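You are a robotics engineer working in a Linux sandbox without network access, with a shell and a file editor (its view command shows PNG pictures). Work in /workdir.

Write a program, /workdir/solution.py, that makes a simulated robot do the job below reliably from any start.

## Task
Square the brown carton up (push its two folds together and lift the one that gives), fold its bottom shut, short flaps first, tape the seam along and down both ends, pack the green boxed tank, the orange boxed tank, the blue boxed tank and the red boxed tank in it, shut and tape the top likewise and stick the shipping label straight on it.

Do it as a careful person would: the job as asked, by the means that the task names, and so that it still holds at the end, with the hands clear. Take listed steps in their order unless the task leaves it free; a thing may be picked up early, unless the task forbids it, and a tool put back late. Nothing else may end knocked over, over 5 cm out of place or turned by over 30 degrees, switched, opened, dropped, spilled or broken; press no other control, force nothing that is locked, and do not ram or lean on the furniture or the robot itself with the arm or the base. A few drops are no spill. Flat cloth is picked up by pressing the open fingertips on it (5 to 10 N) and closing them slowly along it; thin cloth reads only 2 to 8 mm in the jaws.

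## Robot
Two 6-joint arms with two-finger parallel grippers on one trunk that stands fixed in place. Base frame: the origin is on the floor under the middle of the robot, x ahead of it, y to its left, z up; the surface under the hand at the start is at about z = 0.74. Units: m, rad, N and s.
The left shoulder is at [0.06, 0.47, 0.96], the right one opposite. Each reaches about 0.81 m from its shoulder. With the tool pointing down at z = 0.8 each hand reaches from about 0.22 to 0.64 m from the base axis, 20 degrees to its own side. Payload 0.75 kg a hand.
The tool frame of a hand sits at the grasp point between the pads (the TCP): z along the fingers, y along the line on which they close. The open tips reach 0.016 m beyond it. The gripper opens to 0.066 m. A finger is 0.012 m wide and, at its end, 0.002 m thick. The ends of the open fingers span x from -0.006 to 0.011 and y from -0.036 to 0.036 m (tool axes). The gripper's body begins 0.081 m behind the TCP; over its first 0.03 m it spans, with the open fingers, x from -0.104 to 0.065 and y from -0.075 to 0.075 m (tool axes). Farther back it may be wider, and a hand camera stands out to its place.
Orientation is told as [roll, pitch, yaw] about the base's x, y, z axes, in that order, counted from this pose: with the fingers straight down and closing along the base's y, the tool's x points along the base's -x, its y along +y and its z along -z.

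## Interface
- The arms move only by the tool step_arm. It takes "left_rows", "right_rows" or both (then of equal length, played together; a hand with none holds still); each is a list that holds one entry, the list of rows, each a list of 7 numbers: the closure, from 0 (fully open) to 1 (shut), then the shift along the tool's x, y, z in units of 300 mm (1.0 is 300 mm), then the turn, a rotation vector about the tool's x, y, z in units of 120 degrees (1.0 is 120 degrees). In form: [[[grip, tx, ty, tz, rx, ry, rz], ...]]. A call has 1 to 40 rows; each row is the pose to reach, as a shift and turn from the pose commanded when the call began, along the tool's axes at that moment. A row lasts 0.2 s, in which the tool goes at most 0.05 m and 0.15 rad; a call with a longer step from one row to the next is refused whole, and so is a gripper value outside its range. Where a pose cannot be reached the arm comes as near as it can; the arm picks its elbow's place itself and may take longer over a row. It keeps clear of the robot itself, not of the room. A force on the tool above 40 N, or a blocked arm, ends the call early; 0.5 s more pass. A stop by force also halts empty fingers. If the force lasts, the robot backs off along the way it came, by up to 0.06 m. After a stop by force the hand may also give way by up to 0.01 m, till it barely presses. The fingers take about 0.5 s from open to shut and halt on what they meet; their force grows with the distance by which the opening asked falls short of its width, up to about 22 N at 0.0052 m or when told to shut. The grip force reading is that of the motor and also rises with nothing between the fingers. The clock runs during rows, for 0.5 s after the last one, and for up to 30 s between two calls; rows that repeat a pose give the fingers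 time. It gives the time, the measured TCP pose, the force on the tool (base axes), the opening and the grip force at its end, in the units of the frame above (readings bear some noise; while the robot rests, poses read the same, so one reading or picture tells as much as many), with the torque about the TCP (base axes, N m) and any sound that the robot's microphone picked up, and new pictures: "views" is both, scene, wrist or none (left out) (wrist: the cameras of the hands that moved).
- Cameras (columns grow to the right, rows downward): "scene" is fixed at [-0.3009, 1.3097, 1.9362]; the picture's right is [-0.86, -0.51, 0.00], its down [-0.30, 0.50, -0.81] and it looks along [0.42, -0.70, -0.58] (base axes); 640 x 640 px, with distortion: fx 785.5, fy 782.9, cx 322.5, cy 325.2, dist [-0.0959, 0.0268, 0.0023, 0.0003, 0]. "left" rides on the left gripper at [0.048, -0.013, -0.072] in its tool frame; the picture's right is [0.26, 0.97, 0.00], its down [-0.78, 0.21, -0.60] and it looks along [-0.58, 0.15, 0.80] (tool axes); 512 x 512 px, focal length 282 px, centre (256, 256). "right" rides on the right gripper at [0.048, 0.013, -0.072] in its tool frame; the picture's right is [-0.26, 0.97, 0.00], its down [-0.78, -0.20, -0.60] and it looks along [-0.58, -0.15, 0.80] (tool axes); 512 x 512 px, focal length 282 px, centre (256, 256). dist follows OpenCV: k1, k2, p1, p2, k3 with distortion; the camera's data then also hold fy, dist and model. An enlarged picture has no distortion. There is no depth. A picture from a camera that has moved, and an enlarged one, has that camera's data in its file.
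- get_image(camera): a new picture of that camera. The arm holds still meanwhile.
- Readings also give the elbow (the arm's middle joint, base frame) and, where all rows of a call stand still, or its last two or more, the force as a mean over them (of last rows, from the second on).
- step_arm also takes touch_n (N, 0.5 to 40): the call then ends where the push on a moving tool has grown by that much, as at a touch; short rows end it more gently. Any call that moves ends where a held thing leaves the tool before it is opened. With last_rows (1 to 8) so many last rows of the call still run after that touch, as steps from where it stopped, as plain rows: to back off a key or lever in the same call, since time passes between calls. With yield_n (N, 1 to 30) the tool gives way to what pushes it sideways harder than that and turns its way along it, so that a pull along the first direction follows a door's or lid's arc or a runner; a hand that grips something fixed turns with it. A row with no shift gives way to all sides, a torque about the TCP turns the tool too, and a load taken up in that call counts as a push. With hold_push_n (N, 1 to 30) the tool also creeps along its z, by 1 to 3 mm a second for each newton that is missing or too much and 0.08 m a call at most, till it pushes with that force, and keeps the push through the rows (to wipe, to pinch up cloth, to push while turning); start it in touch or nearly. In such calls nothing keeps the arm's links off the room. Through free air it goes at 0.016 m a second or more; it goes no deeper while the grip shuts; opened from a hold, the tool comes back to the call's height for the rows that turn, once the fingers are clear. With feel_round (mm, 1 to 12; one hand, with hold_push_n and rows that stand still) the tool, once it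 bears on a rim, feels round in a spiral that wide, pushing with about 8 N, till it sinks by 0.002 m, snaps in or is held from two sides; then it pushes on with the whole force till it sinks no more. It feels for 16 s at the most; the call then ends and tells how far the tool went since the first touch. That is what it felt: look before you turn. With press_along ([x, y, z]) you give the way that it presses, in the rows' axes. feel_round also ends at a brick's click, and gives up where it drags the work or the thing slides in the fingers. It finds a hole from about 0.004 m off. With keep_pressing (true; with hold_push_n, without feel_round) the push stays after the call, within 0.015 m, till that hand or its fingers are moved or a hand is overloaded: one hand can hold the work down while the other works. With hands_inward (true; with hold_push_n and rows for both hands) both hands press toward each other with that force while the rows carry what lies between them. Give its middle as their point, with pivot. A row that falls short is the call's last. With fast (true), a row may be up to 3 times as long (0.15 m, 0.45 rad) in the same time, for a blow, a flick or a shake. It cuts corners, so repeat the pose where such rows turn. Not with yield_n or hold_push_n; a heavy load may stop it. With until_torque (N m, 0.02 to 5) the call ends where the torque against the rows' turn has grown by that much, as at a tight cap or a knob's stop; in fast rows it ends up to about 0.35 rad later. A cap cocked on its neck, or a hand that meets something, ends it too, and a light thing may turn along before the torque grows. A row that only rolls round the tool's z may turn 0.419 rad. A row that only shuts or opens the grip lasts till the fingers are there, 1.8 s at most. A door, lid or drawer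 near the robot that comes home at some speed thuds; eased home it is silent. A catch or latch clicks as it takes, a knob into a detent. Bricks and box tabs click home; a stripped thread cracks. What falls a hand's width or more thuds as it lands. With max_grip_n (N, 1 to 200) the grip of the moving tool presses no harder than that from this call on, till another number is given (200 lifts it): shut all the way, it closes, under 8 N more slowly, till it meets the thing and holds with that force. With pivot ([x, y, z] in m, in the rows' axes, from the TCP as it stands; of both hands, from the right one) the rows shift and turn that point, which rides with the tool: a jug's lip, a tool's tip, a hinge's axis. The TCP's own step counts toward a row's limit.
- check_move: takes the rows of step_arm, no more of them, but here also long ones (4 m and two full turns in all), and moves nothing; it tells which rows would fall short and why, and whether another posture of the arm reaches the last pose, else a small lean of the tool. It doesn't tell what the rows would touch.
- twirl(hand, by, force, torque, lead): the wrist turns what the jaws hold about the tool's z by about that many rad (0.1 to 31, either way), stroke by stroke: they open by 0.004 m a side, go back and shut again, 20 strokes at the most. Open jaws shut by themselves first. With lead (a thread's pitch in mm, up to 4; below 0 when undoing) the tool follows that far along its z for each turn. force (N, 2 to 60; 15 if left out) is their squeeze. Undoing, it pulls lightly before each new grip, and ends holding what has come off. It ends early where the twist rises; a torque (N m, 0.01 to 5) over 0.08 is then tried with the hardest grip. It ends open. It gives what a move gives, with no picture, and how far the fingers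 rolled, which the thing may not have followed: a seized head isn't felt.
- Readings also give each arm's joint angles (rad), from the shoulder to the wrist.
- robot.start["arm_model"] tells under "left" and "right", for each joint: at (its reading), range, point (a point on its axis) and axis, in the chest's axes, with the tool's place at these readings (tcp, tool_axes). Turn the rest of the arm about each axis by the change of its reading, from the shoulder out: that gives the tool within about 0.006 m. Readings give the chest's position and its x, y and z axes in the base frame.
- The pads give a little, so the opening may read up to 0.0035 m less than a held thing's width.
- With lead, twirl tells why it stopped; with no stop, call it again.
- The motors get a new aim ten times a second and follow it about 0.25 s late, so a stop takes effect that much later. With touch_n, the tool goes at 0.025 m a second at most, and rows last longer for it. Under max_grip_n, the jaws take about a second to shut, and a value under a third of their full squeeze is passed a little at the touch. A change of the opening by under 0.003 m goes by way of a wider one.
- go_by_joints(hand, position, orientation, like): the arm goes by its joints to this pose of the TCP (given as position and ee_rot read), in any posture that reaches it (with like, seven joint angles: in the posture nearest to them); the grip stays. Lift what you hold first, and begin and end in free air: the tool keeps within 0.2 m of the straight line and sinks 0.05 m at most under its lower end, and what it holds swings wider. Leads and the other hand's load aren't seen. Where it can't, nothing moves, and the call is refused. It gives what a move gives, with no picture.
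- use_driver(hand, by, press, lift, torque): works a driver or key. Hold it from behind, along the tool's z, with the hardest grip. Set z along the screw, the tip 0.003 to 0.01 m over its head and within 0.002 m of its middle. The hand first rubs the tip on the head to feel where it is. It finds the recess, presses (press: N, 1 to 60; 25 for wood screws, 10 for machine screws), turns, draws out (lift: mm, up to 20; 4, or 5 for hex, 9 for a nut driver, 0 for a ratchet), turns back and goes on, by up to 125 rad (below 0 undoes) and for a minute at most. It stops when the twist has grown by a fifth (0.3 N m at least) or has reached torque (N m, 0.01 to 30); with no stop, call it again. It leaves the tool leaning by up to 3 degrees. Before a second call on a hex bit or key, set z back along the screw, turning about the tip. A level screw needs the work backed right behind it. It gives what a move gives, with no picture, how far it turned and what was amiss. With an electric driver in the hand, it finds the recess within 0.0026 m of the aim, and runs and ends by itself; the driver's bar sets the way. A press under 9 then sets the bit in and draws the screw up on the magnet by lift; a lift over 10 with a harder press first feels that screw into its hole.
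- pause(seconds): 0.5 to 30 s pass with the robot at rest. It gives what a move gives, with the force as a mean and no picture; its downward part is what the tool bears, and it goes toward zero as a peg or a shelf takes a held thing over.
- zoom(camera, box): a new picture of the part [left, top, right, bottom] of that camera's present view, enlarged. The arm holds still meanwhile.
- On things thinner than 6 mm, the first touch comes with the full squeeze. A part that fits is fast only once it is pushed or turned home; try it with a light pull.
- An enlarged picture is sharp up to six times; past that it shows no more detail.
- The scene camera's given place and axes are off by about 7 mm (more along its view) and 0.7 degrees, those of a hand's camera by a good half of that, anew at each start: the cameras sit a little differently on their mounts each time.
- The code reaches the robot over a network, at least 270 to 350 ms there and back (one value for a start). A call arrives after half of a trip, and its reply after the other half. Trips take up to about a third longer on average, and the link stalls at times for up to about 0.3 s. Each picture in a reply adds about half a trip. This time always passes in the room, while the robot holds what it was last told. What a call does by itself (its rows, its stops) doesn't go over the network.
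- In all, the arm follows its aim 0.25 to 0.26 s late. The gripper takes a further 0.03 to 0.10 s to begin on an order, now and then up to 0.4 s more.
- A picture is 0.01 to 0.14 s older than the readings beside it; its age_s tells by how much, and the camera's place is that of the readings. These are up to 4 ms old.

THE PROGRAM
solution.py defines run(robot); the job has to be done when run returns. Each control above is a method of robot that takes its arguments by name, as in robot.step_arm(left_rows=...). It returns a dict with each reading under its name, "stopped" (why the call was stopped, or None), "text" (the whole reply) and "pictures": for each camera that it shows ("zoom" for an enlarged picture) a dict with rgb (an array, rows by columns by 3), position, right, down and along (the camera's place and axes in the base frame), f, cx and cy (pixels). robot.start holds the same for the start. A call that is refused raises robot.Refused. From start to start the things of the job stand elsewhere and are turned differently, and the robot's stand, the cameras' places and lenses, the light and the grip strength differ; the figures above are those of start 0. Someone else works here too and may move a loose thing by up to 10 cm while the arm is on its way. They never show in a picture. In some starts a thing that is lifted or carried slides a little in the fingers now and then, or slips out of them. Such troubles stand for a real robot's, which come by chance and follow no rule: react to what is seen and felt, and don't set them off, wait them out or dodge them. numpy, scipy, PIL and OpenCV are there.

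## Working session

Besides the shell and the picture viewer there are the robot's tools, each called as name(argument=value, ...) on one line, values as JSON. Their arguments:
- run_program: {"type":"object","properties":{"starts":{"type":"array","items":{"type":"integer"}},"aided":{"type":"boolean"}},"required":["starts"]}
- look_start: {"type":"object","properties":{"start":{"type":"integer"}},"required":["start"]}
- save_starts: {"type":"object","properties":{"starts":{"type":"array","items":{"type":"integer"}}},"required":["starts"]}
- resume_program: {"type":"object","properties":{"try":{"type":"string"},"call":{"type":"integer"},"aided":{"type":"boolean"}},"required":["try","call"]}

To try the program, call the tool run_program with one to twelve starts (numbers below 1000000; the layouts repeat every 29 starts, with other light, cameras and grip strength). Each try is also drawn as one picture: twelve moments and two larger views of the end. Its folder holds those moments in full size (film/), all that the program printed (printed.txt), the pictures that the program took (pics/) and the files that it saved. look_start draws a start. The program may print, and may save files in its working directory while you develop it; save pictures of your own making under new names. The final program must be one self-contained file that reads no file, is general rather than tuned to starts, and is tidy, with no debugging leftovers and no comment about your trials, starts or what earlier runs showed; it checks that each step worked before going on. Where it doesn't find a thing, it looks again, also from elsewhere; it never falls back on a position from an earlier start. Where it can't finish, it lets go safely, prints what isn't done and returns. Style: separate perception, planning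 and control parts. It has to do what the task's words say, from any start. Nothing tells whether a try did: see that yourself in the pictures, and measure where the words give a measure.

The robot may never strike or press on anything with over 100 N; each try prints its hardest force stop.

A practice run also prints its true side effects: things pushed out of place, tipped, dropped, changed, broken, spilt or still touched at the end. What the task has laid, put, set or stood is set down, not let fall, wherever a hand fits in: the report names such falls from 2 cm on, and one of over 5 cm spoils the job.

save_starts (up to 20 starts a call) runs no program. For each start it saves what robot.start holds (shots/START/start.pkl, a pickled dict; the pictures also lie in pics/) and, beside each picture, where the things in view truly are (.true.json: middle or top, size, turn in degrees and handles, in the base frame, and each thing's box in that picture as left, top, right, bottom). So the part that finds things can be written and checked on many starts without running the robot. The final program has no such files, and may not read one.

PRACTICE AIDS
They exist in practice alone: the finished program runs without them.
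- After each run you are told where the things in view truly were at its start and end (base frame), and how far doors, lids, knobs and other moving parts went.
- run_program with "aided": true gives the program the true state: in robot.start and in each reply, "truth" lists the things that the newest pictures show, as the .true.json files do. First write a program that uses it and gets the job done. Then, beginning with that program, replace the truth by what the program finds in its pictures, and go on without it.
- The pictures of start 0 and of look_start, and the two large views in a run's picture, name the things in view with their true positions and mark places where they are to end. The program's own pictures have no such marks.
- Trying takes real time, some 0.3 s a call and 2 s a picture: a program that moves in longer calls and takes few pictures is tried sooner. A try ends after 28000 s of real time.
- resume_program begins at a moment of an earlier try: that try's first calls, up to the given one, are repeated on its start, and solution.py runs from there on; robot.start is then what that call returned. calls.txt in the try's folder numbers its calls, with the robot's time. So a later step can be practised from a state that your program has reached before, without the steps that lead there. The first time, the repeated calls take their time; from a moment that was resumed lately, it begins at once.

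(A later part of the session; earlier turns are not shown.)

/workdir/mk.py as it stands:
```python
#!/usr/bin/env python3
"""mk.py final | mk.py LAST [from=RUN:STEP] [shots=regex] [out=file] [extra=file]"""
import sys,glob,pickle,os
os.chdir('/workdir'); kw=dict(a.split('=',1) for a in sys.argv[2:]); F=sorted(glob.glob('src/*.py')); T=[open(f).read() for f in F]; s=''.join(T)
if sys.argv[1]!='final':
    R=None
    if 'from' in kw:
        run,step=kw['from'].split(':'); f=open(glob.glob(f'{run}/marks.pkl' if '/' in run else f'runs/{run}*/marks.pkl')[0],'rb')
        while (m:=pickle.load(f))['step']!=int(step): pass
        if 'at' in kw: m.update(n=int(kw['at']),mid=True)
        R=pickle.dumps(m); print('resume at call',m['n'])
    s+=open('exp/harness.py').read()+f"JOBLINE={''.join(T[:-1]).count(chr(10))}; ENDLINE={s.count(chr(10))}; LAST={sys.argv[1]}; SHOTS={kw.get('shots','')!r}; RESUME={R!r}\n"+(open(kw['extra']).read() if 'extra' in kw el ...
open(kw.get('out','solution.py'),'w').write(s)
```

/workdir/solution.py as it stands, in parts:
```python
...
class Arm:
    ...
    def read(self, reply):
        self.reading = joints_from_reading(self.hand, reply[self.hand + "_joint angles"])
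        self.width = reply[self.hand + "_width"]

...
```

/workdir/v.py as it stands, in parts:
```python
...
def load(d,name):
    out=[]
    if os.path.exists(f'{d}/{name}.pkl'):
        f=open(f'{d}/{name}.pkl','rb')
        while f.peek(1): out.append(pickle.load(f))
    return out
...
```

```bash
cd /workdir && ./lint.py && ls runs | tail -3 && rm -rf old/src_078 && cp -r src old/src_078 && cp /tmp/x_drop.py exp/x_drop.py && ./mk.py 6 extra=/tmp/x_drop.py && python3 -c "compile(open('solution.py').read(),'s','exec')" && tail -22 solution.py | cut -c1-200; python3 -c "
import json; L=json.load(open('/workdir/sim/layouts.json')); print({k:L[k]['room'] for k in L if int(k)<29})"
```

```text
unused: set()
search unused {'merit'}
2295 lines; longest 139 ; over 140: 0
L_start7
L_start8
L_start9
JOBLINE=1495; ENDLINE=2295; LAST=6; SHOTS=''; RESUME=None
def gun_truth(b):
    for t in b.rig.robot.last.get('truth') or []:
        if t['name']=='red tape gun': return [mm(t['centre']),round(t.get('yaw',0)),'tilt',t.get('tilt',0)]
    return ['-']
_ffg=Bench.find_fallen_gun
def ffg(b):
    try: rest=_ffg(b)
    except Trouble: log('unseen',*gun_truth(b)); raise
    log('saw',b.rig.robot.n,rest[0],mm(b.places['gun'][:2,3]),round(yaw_of(b.places['gun'])/DEG),'true',*gun_truth(b)); return rest
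Bench.find_fallen_gun=ffg
def dropper(share):
    def test(b):
        fetch_gun(b)
        with recovering(b):
            take_gun(b); a=b.rig['right']
            b.travel({'right':blend(b.gun_way[0],gun_retreat(top_of(b.places['carton']),a.grip)[-1],share)})
            log('DROP',share,'home',mm(b.gun_home[:2,3]),round(yaw_of(b.gun_home)/DEG))
            b.rig.set_jaws(right=.035); b.rig.shift({'right':.08*(1-share)*EZ-.03*a.goal[:3,2]}); b.rig.set_jaws(right=0)
        fetch_gun(b)
    return 't',test
STEPS=STEPS[:4]+(dropper(0),dropper(.5),dropper(1))
{'0': [0.0, 0.0], '1': [0.05, -0.05], '2': [0.05, 0.0], '3': [0.057, -0.011], '4': [0.05, -0.1], '5': [0.0, 0.0], '6': [0.05, 0.0], '7': [0.0, 0.0], '8': [0.1, -0.05], '9': [0.0, 0.0], '10': [0, -0.15], '11': [0.0, -0.05], '12': [0.1, 0], '13': [0.002, -0.04], '14': [0, 0], '15': [0.05, -0.1], '16': [0.0, 0.0], '17': [0, 0], '18': [0, -0.15], '19': [0, -0.05], '20': [0, 0], '21': [0.05, -0.05], '22': [0, -0.05], '23': [0, 0], '24': [0, -0.15], '25': [0.1, -0.1], '26': [0, 0], '27': [0.05, -0.05]}
```

run_program(starts=[101,117,8,4,10,20,27,2,23], aided=true)

```text
start 101: the program ran to its end; ended at 743 s after 333 calls; force stops 0; side effects: none; picture: runs/078_start101/film.png
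truly, at the start (base frame, m): brown carton middle [0.359, 0.076, 0.742], turned -89.0 degrees; boxed tank middle [0.346, 0.295, 0.761], turned 71.0 degrees; brown carton inside top [0.314, 0.075, 0.823], turned -89.0 degrees; boxed tank middle [0.351, 0.457, 0.761], turned 101.0 degrees; boxed tank middle [0.47, 0.277, 0.761], turned 11.0 degrees; boxed tank middle [0.518, 0.433, 0.761], turned -92.0 degrees; shipping label middle [0.613, -0.47, 0.815], turned -94.0 degrees; brown carton back wall middle [0.361, -0.084, 0.751], turned to 178.0 degrees (shut 90.0, open 0.0); brown carton back bottom flap middle [0.27, -0.085, 0.751], turned to 0.0 degrees (shut 90.0, open 0.0); brown carton back top flap middle [0.452, -0.083, 0.751], turned to 0.0 degrees (shut 90.0, open 0.0); brown carton left wall middle [0.359, 0.121, 0.748], turned to 2.0 degrees (shut 90.0, open 0.0); brown carton front bottom flap middle [0.268, 0.075, 0.742], turned to 0.0 degrees (shut 90.0, open 0.0); brown carton front top flap middle [0.45, 0.077, 0.742], turned to 0.0 degrees (shut 90.0, open 0.0); brown carton left bottom flap middle [0.271, 0.12, 0.748], turned to 0.0 degrees (shut 90.0, open 0.0); brown carton left top flap middle [0.446, 0.122, 0.748], turned to 0.0 degrees (shut 90.0, open 0.0); leaflet middle [0.684, 0.26, 0.873], turned -90.0 degrees
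truly, at the end (base frame, m): brown carton middle [0.375, 0.046, 0.871], turned -53.0 degrees; boxed tank middle [0.392, 0.353, 0.761], turned 16.0 degrees; brown carton inside top [0.44, 0.095, 0.916], turned -53.0 degrees; boxed tank middle [0.351, 0.457, 0.761], turned 101.0 degrees; boxed tank middle [0.47, 0.277, 0.761], turned 11.0 degrees; boxed tank middle [0.518, 0.433, 0.761], turned -92.0 degrees; shipping label middle [0.613, -0.47, 0.815], turned -94.0 degrees; spray mask middle [0.375, 0.62, 0.754], turned -89.0 degrees; spray mask middle [0.445, 0.62, 0.754], turned -88.0 degrees; brown carton left wall middle [0.366, 0.195, 0.871], turned to 88.7 degrees (shut 90.0, open 0.0); brown carton left bottom flap middle [0.389, 0.162, 0.918], turned to 89.9 degrees (shut 90.0, open 0.0); spray mask middle [0.515, 0.62, 0.754], turned -92.0 degrees; red tape gun middle [0.683, -0.355, 0.803], turned 134.0 degrees
truly, parts that move: brown carton back wall turns from 90 (shut) to 0 (open) degrees: 178 at the start, 45 to 178 on the way, 91.3 at the end; brown carton back bottom flap turns from 90 (shut) to 0 (open) degrees: 0 at the start, -0.2 to 90.3 on the way, 90.2 at the end; brown carton back top flap turns from 90 (shut) to 0 (open) degrees: 0 at the start, -2 to 6 on the way, 0.2 at the end; brown carton left wall turns from 90 (shut) to 0 (open) degrees: 2 at the start, 2 to 135 on the way, 88.7 at the end; brown carton front bottom flap turns from 90 (shut) to 0 (open) degrees: 0 at the start, -1.3 to 90.3 on the way, 90.1 at the end; brown carton front top flap turns from 90 (shut) to 0 (open) degrees: 0 at the start, -0.1 to 3.9 on the way, 0.9 at the end; brown carton left bottom flap turns from 90 (shut) to 0 (open) degrees: 0 at the start,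 0 to 126.3 on the way, 89.9 at the end; brown carton left top flap turns from 90 (shut) to 0 (open) degrees: 0 at the start, 0 to 0 on the way, 0 at the end
Setback: a hand has lost what it held.
Setback: a hand has lost what it held.
Setback: a hand has lost what it held.

start 117: the program ran to its end; ended at 646 s after 285 calls; force stops 0; side effects: tape gun is still touched; picture: runs/078_start117/film.png
truly, at the start (base frame, m): brown carton middle [0.43, 0.015, 0.742], turned -75.0 degrees; boxed tank middle [0.417, 0.205, 0.761], turned 3.0 degrees; brown carton inside top [0.387, 0.004, 0.823], turned -75.0 degrees; boxed tank middle [0.393, 0.326, 0.761], turned 123.0 degrees; boxed tank middle [0.58, 0.212, 0.761], turned -79.0 degrees; boxed tank middle [0.534, 0.356, 0.761], turned 113.0 degrees; shipping label middle [0.602, -0.51, 0.815], turned -105.0 degrees; brown carton front bottom flap middle [0.342, -0.009, 0.742], turned to 0.0 degrees (shut 90.0, open 0.0); brown carton left bottom flap middle [0.334, 0.036, 0.748], turned to 0.0 degrees (shut 90.0, open 0.0); brown carton back bottom flap middle [0.384, -0.163, 0.751], turned to 0.0 degrees (shut 90.0, open 0.0); brown carton left wall middle [0.418, 0.059, 0.748], turned to 2.0 degrees (shut 90.0, open 0.0); brown carton left top flap middle [0.502, 0.082, 0.748], turned to 0.0 degrees (shut 90.0, open 0.0); brown carton back wall middle [0.472, -0.139, 0.751], turned to 178.0 degrees (shut 90.0, open 0.0); brown carton front top flap middle [0.518, 0.039, 0.742], turned to 0.0 degrees (shut 90.0, open 0.0); brown carton back top flap middle [0.56, -0.115, 0.751], turned to 0.0 degrees (shut 90.0, open 0.0); leaflet middle [0.734, 0.21, 0.873], turned -90.0 degrees
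truly, at the end (base frame, m): brown carton middle [0.344, -0.118, 0.871], turned -41.0 degrees; boxed tank middle [0.417, 0.205, 0.761], turned 3.0 degrees; brown carton inside top [0.398, -0.057, 0.916], turned -41.0 degrees; boxed tank middle [0.393, 0.326, 0.761], turned 123.0 degrees; boxed tank middle [0.58, 0.212, 0.761], turned -79.0 degrees; boxed tank middle [0.534, 0.356, 0.761], turned 113.0 degrees; shipping label middle [0.602, -0.51, 0.815], turned -105.0 degrees; red tape gun middle [0.653, -0.23, 0.779], turned 149.0 degrees; label feeder middle [0.627, -0.517, 0.777], turned -105.0 degrees; brown carton right bottom flap middle [0.464, -0.114, 0.918], turned to 89.9 degrees (shut 90.0, open 0.0); brown carton back top flap middle [0.454, 0.004, 0.78], turned to -0.6 degrees (shut 90.0, open 0.0); brown carton back wall middle [0.453, 0.004, 0.871], turned to 90.6 degrees (shut 90.0, open 0.0); brown carton back bottom flap middle [0.427, -0.027, 0.922], turned to 90.2 degrees (shut 90.0, open 0.0); brown carton front top flap middle [0.345, -0.117, 0.78], turned to 1.1 degrees (shut 90.0, open 0.0); spray mask middle [0.425, 0.57, 0.754], turned -89.0 degrees; brown carton front bottom flap middle [0.371, -0.087, 0.922], turned to 90.2 degrees (shut 90.0, open 0.0)
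truly, parts that move: brown carton front bottom flap turns from 90 (shut) to 0 (open) degrees: 0 at the start, -1.6 to 90.3 on the way, 90.2 at the end; brown carton left bottom flap turns from 90 (shut) to 0 (open) degrees: 0 at the start, -0.2 to 127.2 on the way, 89.9 at the end; brown carton back bottom flap turns from 90 (shut) to 0 (open) degrees: 0 at the start, 0 to 90.3 on the way, 90.2 at the end; brown carton left wall turns from 90 (shut) to 0 (open) degrees: 2 at the start, 2 to 135 on the way, 89.4 at the end; brown carton left top flap turns from 90 (shut) to 0 (open) degrees: 0 at the start, -0.6 to 0 on the way, -0.5 at the end; brown carton back wall turns from 90 (shut) to 0 (open) degrees: 178 at the start, 45 to 178 on the way, 90.6 at the end; brown carton front top flap turns from 90 (shut) to 0 (open) degrees: 0 at the start, -0.1 to 4.8 on the way, 1.1 at the end; brown carton back top flap turns from 90 (shut) to 0 (open) degrees: 0 at the start, -3.5 to 4.8 on the way, -0.6 at the end
Setback: a hand has lost what it held.
Setback: a hand has lost what it held.
Setback: the right hand can't reach where it has to go.

start 8: the program ran to its end; ended at 630 s after 280 calls; force stops 0; side effects: none; picture: runs/078_start8/film.png
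truly, at the start (base frame, m): brown carton middle [0.447, 0.01, 0.742], turned -87.0 degrees; boxed tank middle [0.431, 0.225, 0.761], turned 111.0 degrees; brown carton inside top [0.402, 0.007, 0.823], turned -87.0 degrees; boxed tank middle [0.407, 0.37, 0.761], turned 93.0 degrees; boxed tank middle [0.564, 0.234, 0.761], turned 20.0 degrees; boxed tank middle [0.511, 0.363, 0.761], turned -92.0 degrees; shipping label middle [0.677, -0.507, 0.815], turned -104.0 degrees; brown carton back bottom flap middle [0.364, -0.155, 0.751], turned to 0.0 degrees (shut 90.0, open 0.0); brown carton back wall middle [0.455, -0.15, 0.751], turned to 178.0 degrees (shut 90.0, open 0.0); brown carton front bottom flap middle [0.355, 0.004, 0.742], turned to 0.0 degrees (shut 90.0, open 0.0); brown carton left bottom flap middle [0.357, 0.05, 0.748], turned to 0.0 degrees (shut 90.0, open 0.0); brown carton left wall middle [0.444, 0.055, 0.748], turned to 2.0 degrees (shut 90.0, open 0.0); brown carton back top flap middle [0.547, -0.145, 0.751], turned to 0.0 degrees (shut 90.0, open 0.0); brown carton left top flap middle [0.531, 0.059, 0.748], turned to 0.0 degrees (shut 90.0, open 0.0); brown carton front top flap middle [0.538, 0.015, 0.742], turned to 0.0 degrees (shut 90.0, open 0.0); spray mask middle [0.475, 0.57, 0.754], turned -89.0 degrees
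truly, at the end (base frame, m): brown carton middle [0.366, -0.118, 0.871], turned -40.0 degrees; boxed tank middle [0.431, 0.225, 0.761], turned 111.0 degrees; brown carton inside top [0.418, -0.055, 0.916], turned -40.0 degrees; boxed tank middle [0.407, 0.37, 0.761], turned 93.0 degrees; boxed tank middle [0.564, 0.234, 0.761], turned 20.0 degrees; boxed tank middle [0.511, 0.363, 0.761], turned -92.0 degrees; shipping label middle [0.677, -0.507, 0.815], turned -104.0 degrees; brown carton right wall middle [0.516, -0.137, 0.871], turned to 89.5 degrees (shut 90.0, open 0.0); brown carton front bottom flap middle [0.392, -0.086, 0.922], turned to 90.2 degrees (shut 90.0, open 0.0); red tape gun middle [0.7, -0.347, 0.767], turned -172.0 degrees; brown carton right top flap middle [0.516, -0.137, 0.784], turned to -0.0 degrees (shut 90.0, open 0.0); brown carton back bottom flap middle [0.446, -0.024, 0.922], turned to 90.2 degrees (shut 90.0, open 0.0); label feeder middle [0.702, -0.513, 0.777], turned -104.0 degrees; spray mask middle [0.475, 0.57, 0.754], turned -89.0 degrees; brown carton left bottom flap middle [0.352, 0.0, 0.918], turned to 89.9 degrees (shut 90.0, open 0.0); brown carton back wall middle [0.472, 0.007, 0.871], turned to 90.5 degrees (shut 90.0, open 0.0)
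truly, parts that move: brown carton back bottom flap turns from 90 (shut) to 0 (open) degrees: 0 at the start, 0 to 90.3 on the way, 90.2 at the end; brown carton back wall turns from 90 (shut) to 0 (open) degrees: 178 at the start, 45 to 178 on the way, 90.5 at the end; brown carton front bottom flap turns from 90 (shut) to 0 (open) degrees: 0 at the start, -1.4 to 90.3 on the way, 90.2 at the end; brown carton left bottom flap turns from 90 (shut) to 0 (open) degrees: 0 at the start, -0.1 to 127.3 on the way, 89.9 at the end; brown carton left wall turns from 90 (shut) to 0 (open) degrees: 2 at the start, 2 to 135 on the way, 89.5 at the end; brown carton back top flap turns from 90 (shut) to 0 (open) degrees: 0 at the start, -4.3 to 4.1 on the way, -0.7 at the end; brown carton left top flap turns from 90 (shut) to 0 (open) degrees: 0 at the start, 0 to 0 on the way, 0 at the end; brown carton front top flap turns from 90 (shut) to 0 (open) degrees: 0 at the start, 0 to 6.1 on the way, 1.1 at the end
Setback: a hand has lost what it held.
Setback: a hand has lost what it held.

start 4: the program ran to its end; ended at 694 s after 314 calls; force stops 1, the hardest at 43 N; side effects: none; picture: runs/078_start4/film.png
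truly, at the start (base frame, m): brown carton middle [0.49, -0.03, 0.742], turned -90.0 degrees; boxed tank middle [0.482, 0.366, 0.761], turned 4.0 degrees; brown carton inside top [0.445, -0.03, 0.823], turned -90.0 degrees; boxed tank middle [0.368, 0.331, 0.761], turned 84.0 degrees; boxed tank middle [0.437, 0.182, 0.761], turned -2.0 degrees; boxed tank middle [0.547, 0.27, 0.761], turned 2.0 degrees; shipping label middle [0.605, -0.55, 0.815], turned -90.0 degrees; brown carton front bottom flap middle [0.399, -0.03, 0.742], turned to 0.0 degrees (shut 90.0, open 0.0); brown carton left bottom flap middle [0.403, 0.015, 0.748], turned to 0.0 degrees (shut 90.0, open 0.0); brown carton back bottom flap middle [0.399, -0.19, 0.751], turned to 0.0 degrees (shut 90.0, open 0.0); brown carton left wall middle [0.49, 0.015, 0.748], turned to 2.0 degrees (shut 90.0, open 0.0); brown carton right bottom flap middle [0.403, -0.235, 0.745], turned to -0.0 degrees (shut 90.0, open 0.0); brown carton back wall middle [0.49, -0.19, 0.751], turned to 178.0 degrees (shut 90.0, open 0.0); brown carton right wall middle [0.49, -0.235, 0.745], turned to 2.0 degrees (shut 90.0, open 0.0); brown carton left top flap middle [0.577, 0.015, 0.748], turned to 0.0 degrees (shut 90.0, open 0.0); brown carton front top flap middle [0.581, -0.03, 0.742], turned to 0.0 degrees (shut 90.0, open 0.0)
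truly, at the end (base frame, m): brown carton middle [0.332, -0.066, 0.871], turned -46.0 degrees; boxed tank middle [0.482, 0.366, 0.761], turned 4.0 degrees; brown carton inside top [0.39, -0.009, 0.916], turned -46.0 degrees; boxed tank middle [0.368, 0.331, 0.761], turned 84.0 degrees; boxed tank middle [0.395, 0.223, 0.761], turned 0.0 degrees; boxed tank middle [0.547, 0.27, 0.761], turned 2.0 degrees; shipping label middle [0.605, -0.55, 0.815], turned -90.0 degrees; spray mask middle [0.425, 0.52, 0.754], turned -89.0 degrees; red tape gun middle [0.61, -0.424, 0.767], turned 171.0 degrees; brown carton right bottom flap middle [0.452, -0.071, 0.918], turned to 89.9 degrees (shut 90.0, open 0.0); spray mask middle [0.495, 0.52, 0.754], turned -88.0 degrees; brown carton right wall middle [0.48, -0.1, 0.871], turned to 89.4 degrees (shut 90.0, open 0.0); brown carton front bottom flap middle [0.361, -0.038, 0.922], turned to 90.2 degrees (shut 90.0, open 0.0); spacer sleeve middle [0.409, 0.725, 0.764], turned 90.0 degrees; label feeder middle [0.631, -0.55, 0.777], turned -90.0 degrees; spray mask middle [0.565, 0.52, 0.754], turned -92.0 degrees
truly, parts that move: brown carton front bottom flap turns from 90 (shut) to 0 (open) degrees: 0 at the start, -1.3 to 90.3 on the way, 90.2 at the end; brown carton left bottom flap turns from 90 (shut) to 0 (open) degrees: 0 at the start, 0 to 126.3 on the way, 89.9 at the end; brown carton back bottom flap turns from 90 (shut) to 0 (open) degrees: 0 at the start, -0.1 to 90.3 on the way, 90.2 at the end; brown carton left wall turns from 90 (shut) to 0 (open) degrees: 2 at the start, 2 to 135 on the way, 89.4 at the end; brown carton right bottom flap turns from 90 (shut) to 0 (open) degrees: -0 at the start, -0 to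 127.4 on the way, 89.9 at the end; brown carton back wall turns from 90 (shut) to 0 (open) degrees: 178 at the start, 45 to 178 on the way, 90.6 at the end; brown carton right wall turns from 90 (shut) to 0 (open) degrees: 2 at the start, 2 to 135 on the way, 89.4 at the end; brown carton left top flap turns from 90 (shut) to 0 (open) degrees: 0 at the start, 0 to 0 on the way, 0 at the end
Setback: a hand has lost what it held.
Setback: stopped in row 1 (right hand): the force on the tool passed its limit at 43 N (the readings are from after the stop); the commanded pose is now the measured one.
Setback: a hand has lost what it held.

start 10: the program ran to its end; ended at 726 s after 335 calls; force stops 0; side effects: none; picture: runs/078_start10/film.png
truly, at the start (base frame, m): brown carton middle [0.444, -0.12, 0.742], turned -80.0 degrees; boxed tank middle [0.363, 0.107, 0.761], turned 116.0 degrees; brown carton inside top [0.4, -0.128, 0.823], turned -80.0 degrees; boxed tank middle [0.339, 0.251, 0.761], turned 113.0 degrees; boxed tank middle [0.51, 0.085, 0.761], turned -20.0 degrees; boxed tank middle [0.501, 0.21, 0.761], turned -116.0 degrees; shipping label middle [0.66, -0.533, 0.815], turned -85.0 degrees; brown carton back bottom flap middle [0.381, -0.293, 0.751], turned to 0.0 degrees (shut 90.0, open 0.0); brown carton back wall middle [0.471, -0.277, 0.751], turned to 178.0 degrees (shut 90.0, open 0.0); brown carton back top flap middle [0.561, -0.262, 0.751], turned to 0.0 degrees (shut 90.0, open 0.0); brown carton front bottom flap middle [0.354, -0.136, 0.742], turned to 0.0 degrees (shut 90.0, open 0.0); brown carton left bottom flap middle [0.35, -0.091, 0.748], turned to 0.0 degrees (shut 90.0, open 0.0); brown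 carton left wall middle [0.436, -0.075, 0.748], turned to 2.0 degrees (shut 90.0, open 0.0); red tape gun middle [0.428, -0.48, 0.769], turned 3.0 degrees; brown carton front top flap middle [0.534, -0.104, 0.742], turned to 0.0 degrees (shut 90.0, open 0.0); brown carton left top flap middle [0.522, -0.06, 0.748], turned to 0.0 degrees (shut 90.0, open 0.0)
truly, at the end (base frame, m): brown carton middle [0.347, -0.132, 0.871], turned -40.0 degrees; boxed tank middle [0.365, 0.208, 0.761], turned -180.0 degrees; brown carton inside top [0.4, -0.07, 0.916], turned -40.0 degrees; boxed tank middle [0.333, 0.291, 0.761], turned 179.0 degrees; boxed tank middle [0.506, 0.203, 0.761], turned 0.0 degrees; boxed tank middle [0.495, 0.293, 0.761], turned -179.0 degrees; shipping label middle [0.66, -0.533, 0.815], turned -85.0 degrees; spray mask middle [0.375, 0.47, 0.754], turned -89.0 degrees; spray mask middle [0.445, 0.47, 0.754], turned -88.0 degrees; spacer sleeve middle [0.359, 0.675, 0.764], turned 90.0 degrees; brown carton front bottom flap middle [0.373, -0.101, 0.922], turned to 90.2 degrees (shut 90.0, open 0.0); spray mask middle [0.515, 0.47, 0.754], turned -92.0 degrees; brown carton right bottom flap middle [0.469, -0.126, 0.918], turned to 89.9 degrees (shut 90.0, open 0.0); red tape gun middle [0.602, -0.432, 0.767], turned -130.0 degrees; brown carton right wall middle [0.499, -0.154, 0.871], turned to 87.6 degrees (shut 90.0, open 0.0); brown carton front top flap middle [0.347, -0.132, 0.78], turned to 1.0 degrees (shut 90.0, open 0.0)
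truly, parts that move: brown carton back bottom flap turns from 90 (shut) to 0 (open) degrees: 0 at the start, -0.1 to 90.3 on the way, 90.2 at the end; brown carton back wall turns from 90 (shut) to 0 (open) degrees: 178 at the start, 45 to 178 on the way, 92.4 at the end; brown carton back top flap turns from 90 (shut) to 0 (open) degrees: 0 at the start, -3.6 to 4.5 on the way, -0.4 at the end; brown carton front bottom flap turns from 90 (shut) to 0 (open) degrees: 0 at the start, -1.3 to 90.3 on the way, 90.2 at the end; brown carton left bottom flap turns from 90 (shut) to 0 (open) degrees: 0 at the start, -0.3 to 125.5 on the way, 89.9 at the end; brown carton left wall turns from 90 (shut) to 0 (open) degrees: 2 at the start, 2 to 135 on the way, 87.6 at the end; brown carton front top flap turns from 90 (shut) to 0 (open) degrees: 0 at the start, -0.3 to 1.9 on the way, 1 at the end; brown carton left top flap turns from 90 (shut) to 0 (open) degrees: 0 at the start, 0 to 0 on the way, 0 at the end
Setback: a hand has lost what it held.
Setback: a hand has lost what it held.

start 20: the program ran to its end; ended at 733 s after 341 calls; force stops 1, the hardest at 40 N; side effects: none; picture: runs/078_start20/film.png
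truly, at the start (base frame, m): brown carton middle [0.441, 0.055, 0.742], turned -83.0 degrees; boxed tank middle [0.482, 0.342, 0.761], turned -44.0 degrees; brown carton inside top [0.397, 0.05, 0.823], turned -83.0 degrees; boxed tank middle [0.33, 0.36, 0.761], turned -4.0 degrees; boxed tank middle [0.484, 0.231, 0.761], turned 178.0 degrees; boxed tank middle [0.465, 0.449, 0.761], turned -9.0 degrees; shipping label middle [0.594, -0.471, 0.815], turned -83.0 degrees; brown carton back bottom flap middle [0.369, -0.114, 0.751], turned to 0.0 degrees (shut 90.0, open 0.0); brown carton front bottom flap middle [0.35, 0.045, 0.742], turned to 0.0 degrees (shut 90.0, open 0.0); brown carton left bottom flap middle [0.349, 0.09, 0.748], turned to 0.0 degrees (shut 90.0, open 0.0); brown carton back wall middle [0.459, -0.103, 0.751], turned to 178.0 degrees (shut 90.0, open 0.0); brown carton left wall middle [0.436, 0.1, 0.748], turned to 2.0 degrees (shut 90.0, open 0.0); spray mask middle [0.375, 0.62, 0.754], turned -89.0 degrees; leaflet middle [0.688, 0.256, 0.873], turned -90.0 degrees; brown carton back top flap middle [0.55, -0.093, 0.751], turned to 0.0 degrees (shut 90.0, open 0.0); spray mask middle [0.445, 0.62, 0.754], turned -88.0 degrees
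truly, at the end (base frame, m): brown carton middle [0.361, -0.102, 0.871], turned -42.0 degrees; boxed tank middle [0.49, 0.353, 0.761], turned 14.0 degrees; brown carton inside top [0.416, -0.041, 0.916], turned -42.0 degrees; boxed tank middle [0.326, 0.43, 0.761], turned -91.0 degrees; boxed tank middle [0.328, 0.319, 0.761], turned 179.0 degrees; boxed tank middle [0.465, 0.449, 0.761], turned -9.0 degrees; shipping label middle [0.594, -0.471, 0.815], turned -83.0 degrees; brown carton front bottom flap middle [0.389, -0.072, 0.922], turned to 90.1 degrees (shut 90.0, open 0.0); brown carton right bottom flap middle [0.483, -0.1, 0.918], turned to 89.9 degrees (shut 90.0, open 0.0); brown carton right wall middle [0.513, -0.128, 0.871], turned to 87.8 degrees (shut 90.0, open 0.0); spray mask middle [0.375, 0.62, 0.754], turned -89.0 degrees; brown carton front top flap middle [0.361, -0.103, 0.78], turned to -1.9 degrees (shut 90.0, open 0.0); spray mask middle [0.445, 0.62, 0.754], turned -88.0 degrees; brown carton left bottom flap middle [0.353, 0.013, 0.918], turned to 89.9 degrees (shut 90.0, open 0.0); brown carton back bottom flap middle [0.448, -0.015, 0.922], turned to 90.2 degrees (shut 90.0, open 0.0); spray mask middle [0.515, 0.62, 0.754], turned -92.0 degrees
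truly, parts that move: brown carton back bottom flap turns from 90 (shut) to 0 (open) degrees: 0 at the start, -0.3 to 90.3 on the way, 90.2 at the end; brown carton front bottom flap turns from 90 (shut) to 0 (open) degrees: 0 at the start, -1.3 to 90.3 on the way, 90.1 at the end; brown carton left bottom flap turns from 90 (shut) to 0 (open) degrees: 0 at the start, -0.4 to 125.5 on the way, 89.9 at the end; brown carton back wall turns from 90 (shut) to 0 (open) degrees: 178 at the start, 45 to 178 on the way, 92.2 at the end; brown carton left wall turns from 90 (shut) to 0 (open) degrees: 2 at the start, 2 to 135 on the way, 87.8 at the end; brown carton back top flap turns from 90 (shut) to 0 (open) degrees: 0 at the start, -2.2 to 5.5 on the way, 0.6 at the end; brown carton left top flap turns from 90 (shut) to 0 (open) degrees: 0 at the start, -0.1 to 0 on the way, -0.1 at the end; brown carton front top flap turns from 90 (shut) to 0 (open) degrees: 0 at the start, -6 to 3.1 on the way, -1.9 at the end
Setback: a hand has lost what it held.
Setback: stopped in row 4 (right hand): the force on the tool passed its limit at 40 N (the readings are from after the stop); the commanded pose is now the measured one.
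Setback: a hand has lost what it held.

start 27: the program ran to its end; ended at 626 s after 282 calls; force stops 0; side effects: none; picture: runs/078_start27/film.png
truly, at the start (base frame, m): brown carton middle [0.49, 0.02, 0.742], turned -90.0 degrees; boxed tank middle [0.4, 0.225, 0.761], turned 3.0 degrees; brown carton inside top [0.445, 0.02, 0.823], turned -90.0 degrees; boxed tank middle [0.34, 0.344, 0.761], turned -98.0 degrees; boxed tank middle [0.551, 0.282, 0.761], turned 96.0 degrees; boxed tank middle [0.561, 0.408, 0.761], turned 11.0 degrees; shipping label middle [0.605, -0.5, 0.815], turned -90.0 degrees; brown carton back bottom flap middle [0.399, -0.14, 0.751], turned to 0.0 degrees (shut 90.0, open 0.0); brown carton front bottom flap middle [0.399, 0.02, 0.742], turned to 0.0 degrees (shut 90.0, open 0.0); brown carton left bottom flap middle [0.403, 0.065, 0.748], turned to 0.0 degrees (shut 90.0, open 0.0); brown carton back wall middle [0.49, -0.14, 0.751], turned to 178.0 degrees (shut 90.0, open 0.0); brown carton left wall middle [0.49, 0.065, 0.748], turned to 2.0 degrees (shut 90.0, open 0.0); brown carton back top flap middle [0.581, -0.14, 0.751], turned to 0.0 degrees (shut 90.0, open 0.0); brown carton front top flap middle [0.581, 0.02, 0.742], turned to 0.0 degrees (shut 90.0, open 0.0); brown carton left top flap middle [0.577, 0.065, 0.748], turned to 0.0 degrees (shut 90.0, open 0.0); spray mask middle [0.425, 0.57, 0.754], turned -89.0 degrees
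truly, at the end (base frame, m): brown carton middle [0.355, -0.123, 0.871], turned -42.0 degrees; boxed tank middle [0.4, 0.225, 0.761], turned 3.0 degrees; brown carton inside top [0.41, -0.063, 0.916], turned -42.0 degrees; boxed tank middle [0.34, 0.344, 0.761], turned -98.0 degrees; boxed tank middle [0.551, 0.282, 0.761], turned 96.0 degrees; boxed tank middle [0.561, 0.408, 0.761], turned 11.0 degrees; shipping label middle [0.605, -0.5, 0.815], turned -90.0 degrees; brown carton front bottom flap middle [0.382, -0.093, 0.922], turned to 90.2 degrees (shut 90.0, open 0.0); brown carton right bottom flap middle [0.475, -0.121, 0.918], turned to 89.9 degrees (shut 90.0, open 0.0); brown carton right wall middle [0.505, -0.149, 0.871], turned to 89.0 degrees (shut 90.0, open 0.0); spray mask middle [0.425, 0.57, 0.754], turned -89.0 degrees; brown carton front top flap middle [0.355, -0.123, 0.78], turned to 0.9 degrees (shut 90.0, open 0.0); brown carton back bottom flap middle [0.439, -0.034, 0.922], turned to 90.2 degrees (shut 90.0, open 0.0); spray mask middle [0.495, 0.57, 0.754], turned -88.0 degrees; brown carton right top flap middle [0.505, -0.149, 0.784], turned to -0.0 degrees (shut 90.0, open 0.0); brown carton left bottom flap middle [0.347, -0.006, 0.918], turned to 89.9 degrees (shut 90.0, open 0.0)
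truly, parts that move: brown carton back bottom flap turns from 90 (shut) to 0 (open) degrees: 0 at the start, -0.4 to 90.3 on the way, 90.2 at the end; brown carton front bottom flap turns from 90 (shut) to 0 (open) degrees: 0 at the start, -1.5 to 90.3 on the way, 90.2 at the end; brown carton left bottom flap turns from 90 (shut) to 0 (open) degrees: 0 at the start, -0.2 to 126.1 on the way, 89.9 at the end; brown carton back wall turns from 90 (shut) to 0 (open) degrees: 178 at the start, 45 to 178 on the way, 91 at the end; brown carton left wall turns from 90 (shut) to 0 (open) degrees: 2 at the start, 2 to 135 on the way, 89 at the end; brown carton back top flap turns from 90 (shut) to 0 (open) degrees: 0 at the start, -4 to 4.7 on the way, -0.1 at the end; brown carton front top flap turns from 90 (shut) to 0 (open) degrees: 0 at the start, -0.1 to 3.4 on the way, 0.9 at the end; brown carton left top flap turns from 90 (shut) to 0 (open) degrees: 0 at the start, 0 to 0 on the way, 0 at the end
Setback: a hand has lost what it held.
Setback: a hand has lost what it held.

start 2: the program ran to its end; ended at 585 s after 251 calls; force stops 2, the hardest at 43 N; side effects: tape gun is still touched; picture: runs/078_start2/film.png
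truly, at the start (base frame, m): brown carton middle [0.462, 0.034, 0.742], turned -101.0 degrees; boxed tank middle [0.369, 0.257, 0.761], turned -93.0 degrees; brown carton inside top [0.419, 0.043, 0.823], turned -101.0 degrees; boxed tank middle [0.403, 0.398, 0.761], turned -126.0 degrees; boxed tank middle [0.48, 0.229, 0.761], turned -20.0 degrees; boxed tank middle [0.527, 0.382, 0.761], turned 98.0 degrees; shipping label middle [0.596, -0.482, 0.815], turned -89.0 degrees; brown carton back bottom flap middle [0.343, -0.105, 0.751], turned to 0.0 degrees (shut 90.0, open 0.0); brown carton front bottom flap middle [0.373, 0.052, 0.742], turned to 0.0 degrees (shut 90.0, open 0.0); brown carton left bottom flap middle [0.385, 0.095, 0.748], turned to 0.0 degrees (shut 90.0, open 0.0); brown carton back wall middle [0.432, -0.123, 0.751], turned to 178.0 degrees (shut 90.0, open 0.0); brown carton left wall middle [0.471, 0.079, 0.748], turned to 2.0 degrees (shut 90.0, open 0.0); brown carton back top flap middle [0.522, -0.14, 0.751], turned to 0.0 degrees (shut 90.0, open 0.0); brown carton front top flap middle [0.552, 0.017, 0.742], turned to 0.0 degrees (shut 90.0, open 0.0); brown carton left top flap middle [0.557, 0.062, 0.748], turned to 0.0 degrees (shut 90.0, open 0.0)
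truly, at the end (base frame, m): brown carton middle [0.353, -0.107, 0.871], turned -41.0 degrees; boxed tank middle [0.369, 0.257, 0.761], turned -93.0 degrees; brown carton inside top [0.407, -0.045, 0.916], turned -41.0 degrees; boxed tank middle [0.403, 0.398, 0.761], turned -126.0 degrees; boxed tank middle [0.48, 0.229, 0.761], turned -20.0 degrees; boxed tank middle [0.527, 0.382, 0.761], turned 98.0 degrees; shipping label middle [0.596, -0.482, 0.815], turned -89.0 degrees; red tape gun middle [0.519, -0.377, 0.831], turned -70.0 degrees; brown carton right wall middle [0.504, -0.128, 0.871], turned to 89.4 degrees (shut 90.0, open 0.0); brown carton right bottom flap middle [0.473, -0.101, 0.918], turned to 89.9 degrees (shut 90.0, open 0.0); brown carton right top flap middle [0.503, -0.128, 0.784], turned to -0.0 degrees (shut 90.0, open 0.0); brown carton front bottom flap middle [0.38, -0.076, 0.922], turned to 90.1 degrees (shut 90.0, open 0.0); label feeder middle [0.622, -0.481, 0.777], turned -89.0 degrees; brown carton front top flap middle [0.354, -0.107, 0.78], turned to 0.9 degrees (shut 90.0, open 0.0); brown carton back bottom flap middle [0.434, -0.015, 0.922], turned to 90.2 degrees (shut 90.0, open 0.0); brown carton back wall middle [0.461, 0.016, 0.871], turned to 90.6 degrees (shut 90.0, open 0.0)
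truly, parts that move: brown carton back bottom flap turns from 90 (shut) to 0 (open) degrees: 0 at the start, 0 to 90.3 on the way, 90.2 at the end; brown carton front bottom flap turns from 90 (shut) to 0 (open) degrees: 0 at the start, -1.5 to 90.3 on the way, 90.1 at the end; brown carton left bottom flap turns from 90 (shut) to 0 (open) degrees: 0 at the start, -0.2 to 126.4 on the way, 89.9 at the end; brown carton back wall turns from 90 (shut) to 0 (open) degrees: 178 at the start, 45 to 178 on the way, 90.6 at the end; brown carton left wall turns from 90 (shut) to 0 (open) degrees: 2 at the start, 2 to 135 on the way, 89.4 at the end; brown carton back top flap turns from 90 (shut) to 0 (open) degrees: 0 at the start, -2.5 to 5.4 on the way, -0.5 at the end; brown carton front top flap turns from 90 (shut) to 0 (open) degrees: 0 at the start, 0 to 3.7 on the way, 0.9 at the end; brown carton left top flap turns from 90 (shut) to 0 (open) degrees: 0 at the start, 0 to 0 on the way, 0 at the end
Setback: a hand has lost what it held.
Setback: stopped in row 35 (right hand): the force on the tool passed its limit at 43 N (the readings are from after the stop); the commanded pose is now the measured one.

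start 23: the program ran to its end; ended at 755 s after 332 calls; force stops 0; side effects: none; picture: runs/078_start23/film.png
truly, at the start (base frame, m): brown carton middle [0.349, 0.083, 0.742], turned -77.0 degrees; boxed tank middle [0.362, 0.267, 0.761], turned 9.0 degrees; brown carton inside top [0.306, 0.073, 0.823], turned -77.0 degrees; boxed tank middle [0.301, 0.392, 0.761], turned -73.0 degrees; boxed tank middle [0.497, 0.275, 0.761], turned -3.0 degrees; boxed tank middle [0.474, 0.365, 0.761], turned 174.0 degrees; shipping label middle [0.623, -0.454, 0.815], turned -92.0 degrees; brown carton back wall middle [0.385, -0.073, 0.751], turned to 178.0 degrees (shut 90.0, open 0.0); brown carton back bottom flap middle [0.295, -0.094, 0.751], turned to 0.0 degrees (shut 90.0, open 0.0); brown carton back top flap middle [0.474, -0.053, 0.751], turned to 0.0 degrees (shut 90.0, open 0.0); brown carton front bottom flap middle [0.26, 0.062, 0.742], turned to 0.0 degrees (shut 90.0, open 0.0); brown carton left wall middle [0.339, 0.127, 0.748], turned to 2.0 degrees (shut 90.0, open 0.0); brown carton left bottom flap middle [0.254, 0.107, 0.748], turned to 0.0 degrees (shut 90.0, open 0.0); brown carton front top flap middle [0.438, 0.103, 0.742], turned to 0.0 degrees (shut 90.0, open 0.0); brown carton left top flap middle [0.424, 0.146, 0.748], turned to 0.0 degrees (shut 90.0, open 0.0); red tape gun middle [0.462, -0.308, 0.769], turned 4.0 degrees
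truly, at the end (base frame, m): brown carton middle [0.318, -0.086, 0.871], turned -38.0 degrees; boxed tank middle [0.353, 0.279, 0.761], turned 0.0 degrees; brown carton inside top [0.368, -0.021, 0.916], turned -38.0 degrees; boxed tank middle [0.301, 0.392, 0.761], turned -73.0 degrees; boxed tank middle [0.474, 0.365, 0.761], turned 174.0 degrees; shipping label middle [0.623, -0.454, 0.815], turned -92.0 degrees; brown carton front bottom flap middle [0.343, -0.054, 0.922], turned to 90.2 degrees (shut 90.0, open 0.0); brown carton right wall middle [0.471, -0.101, 0.871], turned to 87.6 degrees (shut 90.0, open 0.0); spray mask middle [0.375, 0.62, 0.754], turned -89.0 degrees; spray mask middle [0.445, 0.62, 0.754], turned -88.0 degrees; brown carton front top flap middle [0.318, -0.085, 0.78], turned to 1.1 degrees (shut 90.0, open 0.0); brown carton back bottom flap middle [0.399, 0.007, 0.922], turned to 90.2 degrees (shut 90.0, open 0.0); brown carton right top flap middle [0.47, -0.101, 0.784], turned to 0.7 degrees (shut 90.0, open 0.0); brown carton left bottom flap middle [0.302, 0.029, 0.918], turned to 89.9 degrees (shut 90.0, open 0.0); spray mask middle [0.515, 0.62, 0.754], turned -92.0 degrees
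truly, parts that move: brown carton back wall turns from 90 (shut) to 0 (open) degrees: 178 at the start, 48.2 to 178 on the way, 92.4 at the end; brown carton back bottom flap turns from 90 (shut) to 0 (open) degrees: 0 at the start, -2.5 to 90.3 on the way, 90.2 at the end; brown carton back top flap turns from 90 (shut) to 0 (open) degrees: 0 at the start, -4.5 to 4 on the way, 0.1 at the end; brown carton front bottom flap turns from 90 (shut) to 0 (open) degrees: 0 at the start, -3.1 to 90.3 on the way, 90.2 at the end; brown carton left wall turns from 90 (shut) to 0 (open) degrees: 2 at the start, 2 to 131.8 on the way, 87.6 at the end; brown carton left bottom flap turns from 90 (shut) to 0 (open) degrees: 0 at the start, -1.3 to 127 on the way, 89.9 at the end; brown carton front top flap turns from 90 (shut) to 0 (open) degrees: 0 at the start, -0.3 to 3.4 on the way, 1.1 at the end; brown carton left top flap turns from 90 (shut) to 0 (open) degrees: 0 at the start, 0 to 0 on the way, 0 at the end
Setback: a hand has lost what it held.
Setback: a hand has lost what it held.
Setback: a hand has lost what it held.
```

```bash
cd /workdir; cp old/solution_076.py solution.py; for s in 101 117 8 4 10 20 27 2 23; do echo "== $s: $(sed -n '/STEP 3/,$p' runs/078_start$s/log.txt | sed 's/a hand has lost what it held/LOST/; s/stopped in row.*limit/FORCE/' | cut -c1-110 | tr '\n' '|')"; done; sed -n 1,60p v.py | cut -c1-250
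```

```text
== 101: STEP 3 call 152|STEP 4 call 217|DROP 0 home [474 -315] 0|SETBACK 230 LOST|saw 240 0 [372 -271] -156 true [375 -267 769] -155 tilt 0|saw 261 0 [446 -314] 0 true [438 -314 769] 1 tilt 0|STEP 5 call 261|DROP 0.5 home [474 -315] 0|SETBACK 276 LOST|saw 286 -90 [592 -301] 140 true [595 -303 789] 140 tilt 90|saw 304 0 [476 -332] 3 true [468 -331 769] 3 tilt 0|STEP 6 call 304|DROP 1 home [474 -315] 0|SETBACK 317 LOST|unseen [683 -355 803] 134 tilt 153|FAIL 333 Trouble("the fallen tape gun isn't to be seen") test:877 fetch_gun:430 ffg:865 find_fallen_gun:109|
== 117: STEP 3 call 142|STEP 4 call 207|DROP 0 home [589 -369] -4|SETBACK 220 LOST|saw 230 0 [447 -310] -155 true [449 -300 769] -153 tilt 0|saw 250 0 [590 -369] -4 true [583 -360 769] -3 tilt 0|STEP 5 call 250|DROP 0.5 home [589 -369] -4|SETBACK 264 LOST|saw 274 0 [687 -257] 145 true [691 -247 769] 146 tilt 0|SETBACK 282 the right hand can't reach where it has to go fetch_gun:439 lift_gun:389|FAIL 285 Trouble('there is no free way for the right hand') test:877 fetch_gun:435 __exit__:162 recovering:179|
== 8: STEP 3 call 145|STEP 4 call 211|DROP 0 home [650 -334] 12|SETBACK 224 LOST|saw 234 -90 [536 -307] 177 true [550 -308 789] 176 tilt 90|saw 251 0 [619 -354] 21 true [622 -357 769] 21 tilt 0|STEP 5 call 251|DROP 0.5 home [650 -334] 12|SETBACK 264 LOST|unseen [700 -347 767] -172 tilt 176|FAIL 280 Trouble("the fallen tape gun isn't to be seen") test:877 fetch_gun:430 ffg:865 find_fallen_gun:109|
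== 4: STEP 3 call 156|STEP 4 call 220|DROP 0 home [515 -410] 2|SETBACK 235 LOST|saw 245 0 [433 -263] -142 true [435 -263 769] -142 tilt 0|SETBACK 250 FORCE fetch_gun:438|saw 261 0 [433 -264] -142 true [435 -263 769] -142 tilt 0|saw 286 0 [521 -385] 2 true [513 -391 769] 2 tilt 0|STEP 5 call 286|DROP 0.5 home [515 -410] 2|SETBACK 298 LOST|unseen [610 -424 767] 171 tilt 176|FAIL 314 Trouble("the fallen tape gun isn't to be seen") test:877 fetch_gun:430 ffg:865 find_fallen_gun:109|
== 10: STEP 3 call 195|STEP 4 call 258|DROP 0 home [436 -479] 3|SETBACK 273 LOST|saw 283 0 [426 -344] -160 true [427 -341 769] -159 tilt 0|saw 307 0 [408 -505] 2 true [400 -505 769] 2 tilt 0|STEP 5 call 307|DROP 0.5 home [436 -479] 3|SETBACK 319 LOST|unseen [602 -432 767] -130 tilt 176|FAIL 335 Trouble("the fallen tape gun isn't to be seen") test:877 fetch_gun:430 ffg:865 find_fallen_gun:109|
== 20: STEP 3 call 178|STEP 4 call 252|DROP 0 home [439 -297] -3|SETBACK 264 LOST|saw 274 0 [380 -263] -165 true [384 -259 769] -164 tilt 0|SETBACK 280 FORCE fetch_gun:439 lift_gun:381|saw 291 0 [379 -264] -165 true [384 -259 769] -164 tilt 0|saw 313 0 [438 -298] -4 true [434 -296 769] -3 tilt 0|STEP 5 call 313|DROP 0.5 home [439 -297] -3|SETBACK 325 LOST|unseen -|FAIL 341 Trouble("the fallen tape gun isn't to be seen") test:877 fetch_gun:430 ffg:865 find_fallen_gun:109|
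== 27: STEP 3 call 145|STEP 4 call 208|DROP 0 home [509 -365] 2|SETBACK 220 LOST|saw 230 0 [451 -262] -176 true [459 -260 769] -175 tilt 0|saw 254 0 [507 -340] 1 true [506 -340 769] 1 tilt 0|STEP 5 call 254|DROP 0.5 home [509 -365] 2|SETBACK 266 LOST|unseen -|FAIL 282 Trouble("the fallen tape gun isn't to be seen") test:877 fetch_gun:430 ffg:865 find_fallen_gun:109|
== 2: STEP 3 call 145|STEP 4 call 209|DROP 0 home [625 -295] -1|SETBACK 223 LOST|saw 233 0 [468 -234] -162 true [465 -235 769] -162 tilt 0|SETBACK 245 FORCE fetch_gun:440 put_gun_back:415|FAIL 251 Trouble('FORCE at 42 N (the readings are from after the stop); the commanded pose is now the measured|
== 23: STEP 3 call 143|STEP 4 call 209|DROP 0 home [466 -312] 3|SETBACK 224 LOST|saw 234 0 [409 -237] 174 true [416 -232 769] 175 tilt 0|saw 255 0 [463 -288] 3 true [460 -284 769] 4 tilt 0|STEP 5 call 255|DROP 0.5 home [466 -312] 3|SETBACK 268 LOST|saw 278 0 [630 -217] 136 true [637 -211 769] 137 tilt 0|saw 303 0 [463 -315] 4 true [460 -311 769] 5 tilt 0|STEP 6 call 303|DROP 1 home [466 -312] 3|SETBACK 316 LOST|unseen -|FAIL 332 Trouble("the fallen tape gun isn't to be seen") test:877 fetch_gun:430 ffg:865 find_fallen_gun:109|
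#!/usr/bin/env python3
"""v.py log RUN | calls RUN [regex] [cols] | seen RUN [regex] | fits RUN regex [size] | pics RUN regex [size] | shots RUN [regex] [size]; regex also 'a-b' for call numbers"""
import sys,os; sys.path.insert(0,'/workdir/exp')
from recs import *
os.chdir('/workdir')
def load(d,name):
    out=[]
    if os.path.exists(f'{d}/{name}.pkl'):
        f=open(f'{d}/{name}.pkl','rb')
        while f.peek(1): out.append(pickle.load(f))
    return out
def mm(v): return ','.join(str(int(round(x*1000))) for x in np.ravel(v))
def dg(v): return ','.join(str(int(round(x/DEG))) for x in np.ravel(v))
def pic(m):
    a=FakeArm(m['h']); a.reading,a.width=m['reading'],m['width']; vars(a).update(m['cal']); p=Picture(dict(m,rgb=cv2.imdecode(m['png'],1)),a,m['beside']); p.meta=m; return p
def named(T,n): return next((t for t in T or [] if t['name']==n),None)
def carton(T):
    c=named(T,'brown carton'); W=[t for t in T or [] if t['name'].endswith('wall')]
    if not c or not W: return None
    th=180-W[0]['now'] if 'back' in W[0]['name'] else W[0]['now']; ax=np.array(W[0].get('axis',EZ),float); L,R,B=[named(T,f'brown carton {w} wall') for w in('left','right','back')]
    mid=(np.array(L['centre'])+R['centre'])/2 if L and R else (np.array(B['centre'])+c['centre'])/2 if B else np.array(c['centre'])
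    az=np.arctan2(*np.subtract(L['centre'],R['centre'])[1::-1])/DEG if L and R else c['yaw']
    return mid,170+wrap(az-170,180),th,np.arccos(min(1,abs(unit(ax)[2])))/DEG
def flaps(T,e): return ','.join(f"{t['now']:.0f}" if (t:=named(T,f'brown carton {w} {e} flap')) else '_' for w in('left','right','front','back'))
def tool(r,h): return forward(h,joints_from_reading(h,r[h+'_joint angles'])+r['zero'][h])
def true_roller(r):
    T=r['truth']; t=named(T,'red tape gun'); c=carton(T); G=tool(r,'right')@inverse(r['grip']); W=[named(T,'brown carton'+w) for w in('',' back wall')]
    if not(t and c and all(W)): return None
    mid=(np.array(W[0]['centre'])+W[1]['centre'])/2; az=yaw_of(r['carton'])/DEG+90; az+=wrap(W[0]['yaw']-az,180); N=spot((*mid[:2],az),mid[2]+OUTSIDE[2])
    a,b=G[:3,:3]@unit([.0935,.018,0]),unit(np.subtract(t['centre'],t['handles'][0])); w=np.cross(a,b)
    return apply(inverse(N),t['centre']+turn(w)@G[:3,:3]@ROLLER),w@G[:3,:3]/DEG
def pick(rx,x):
    if re.fullmatch(r'[\d,-]+',rx): return any(int(p.split('-')[0])<=x['n']<=int(p.split('-')[-1]) for p in rx.split(','))
    return re.match(rx,x['who'])
if __name__=='__main__':
  cmd,run,*A=sys.argv[1:]; rx=A[0] if A else ''; ims=[]
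  for d in sorted(glob.glob(f"runs/{run.replace(':','_start')}"+'*'*(':' not in run))):
    tag=d.split('start')[-1]; label=lambda im,t:cv2.putText(np.ascontiguousarray(im),f'{tag}:{t}',(4,im.shape[0]//18),0,im.shape[0]/520,(255,255,0),2)
    if cmd=='log': print(tag,*[l.strip().replace('STEP ','S').replace(' call ','@') for l in open(d+'/log.txt')],sep=' | ')
    if cmd=='calls':
        cols=A[1] if len(A)>1 else 'ct'; R=load(d,'rec')
        for r,nx in zip(R,R[1:]): r['truth']=nx.get('truth') if nx['call']=='zoom' else r.get('truth')
        R=[r for r in R if 'left_width' in r and pick(rx,r)]; print('#',tag)
        for r,nx in zip(R,R[1:]+[{}]):
            if nx.get('who')==r['who'] and 'a' not in cols and not r['stopped'] and not r.get('heard'): continue
            T=r.get('truth'); c=carton(T); o=[r['n'],r['who'].split(':')[-1]]; C=r['carton'] if r['carton'] is not None else np.eye(4)
            if 'c' in cols and c: o+=[f'C{mm(c[0])} az{c[1]:.0f} th{c[2]:.1f} t{c[3]:.0f}']
            if 'k' in cols and c: N=inverse(spot((*c[0][:2],c[1]),c[0][2])); o+=[f"K{mm(p)}/{wrap(t['yaw']-c[1]-90,180):.0f}" for t in T if t['name']=='boxed tank' and np.linalg.norm((p:=apply(N,t['centre']))[:2])<.15]
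            if 'b' in cols: o+=[flaps(T,'bottom')]
            if 'u' in cols: o+=[flaps(T,'top')]
            for h in HANDS:
                if 't' in cols or h[0] in cols: o+=[h[0].upper()+mm(apply(inverse(C)@tool(r,h),TIP))]+[f"w{r[h+'_width']*1000:.1f}"]*('w' in cols)+['F'+mm(np.array(r[h+'_ft_force'])@C[:3,:3]/1000)]*('f' in cols)
            if 'g' in cols and r.get('grip') is not None: o+=['G'+mm(apply(inverse(C)@tool(r,'right')@inverse(r['grip']),ROLLER)-OUTSIDE*EZ),f"w{r['right_width']*1000:.1f}"]+(['T'+mm(t[0]),f'd{t[1][2]:.0f}'] if (t:=true_roller(r)) else [])
            print(*o,(r['stopped'] or '')[:50],r.get('heard') or '')
    if cmd in('seen','fits'):
        M={m['n']:m for m in load(d,'meta')}
        for s in load(d,'seen'):
            s['n']=s['ns'][-1] if s['ns'] else 0
            if not(pick(rx,s) or re.match(rx,s['name'])) or not s['ns']: continue
            T=[t for n in s['ns'] for t in M[n]['truth'] or []]; F=s['frame']; c=carton(T); t=None
```

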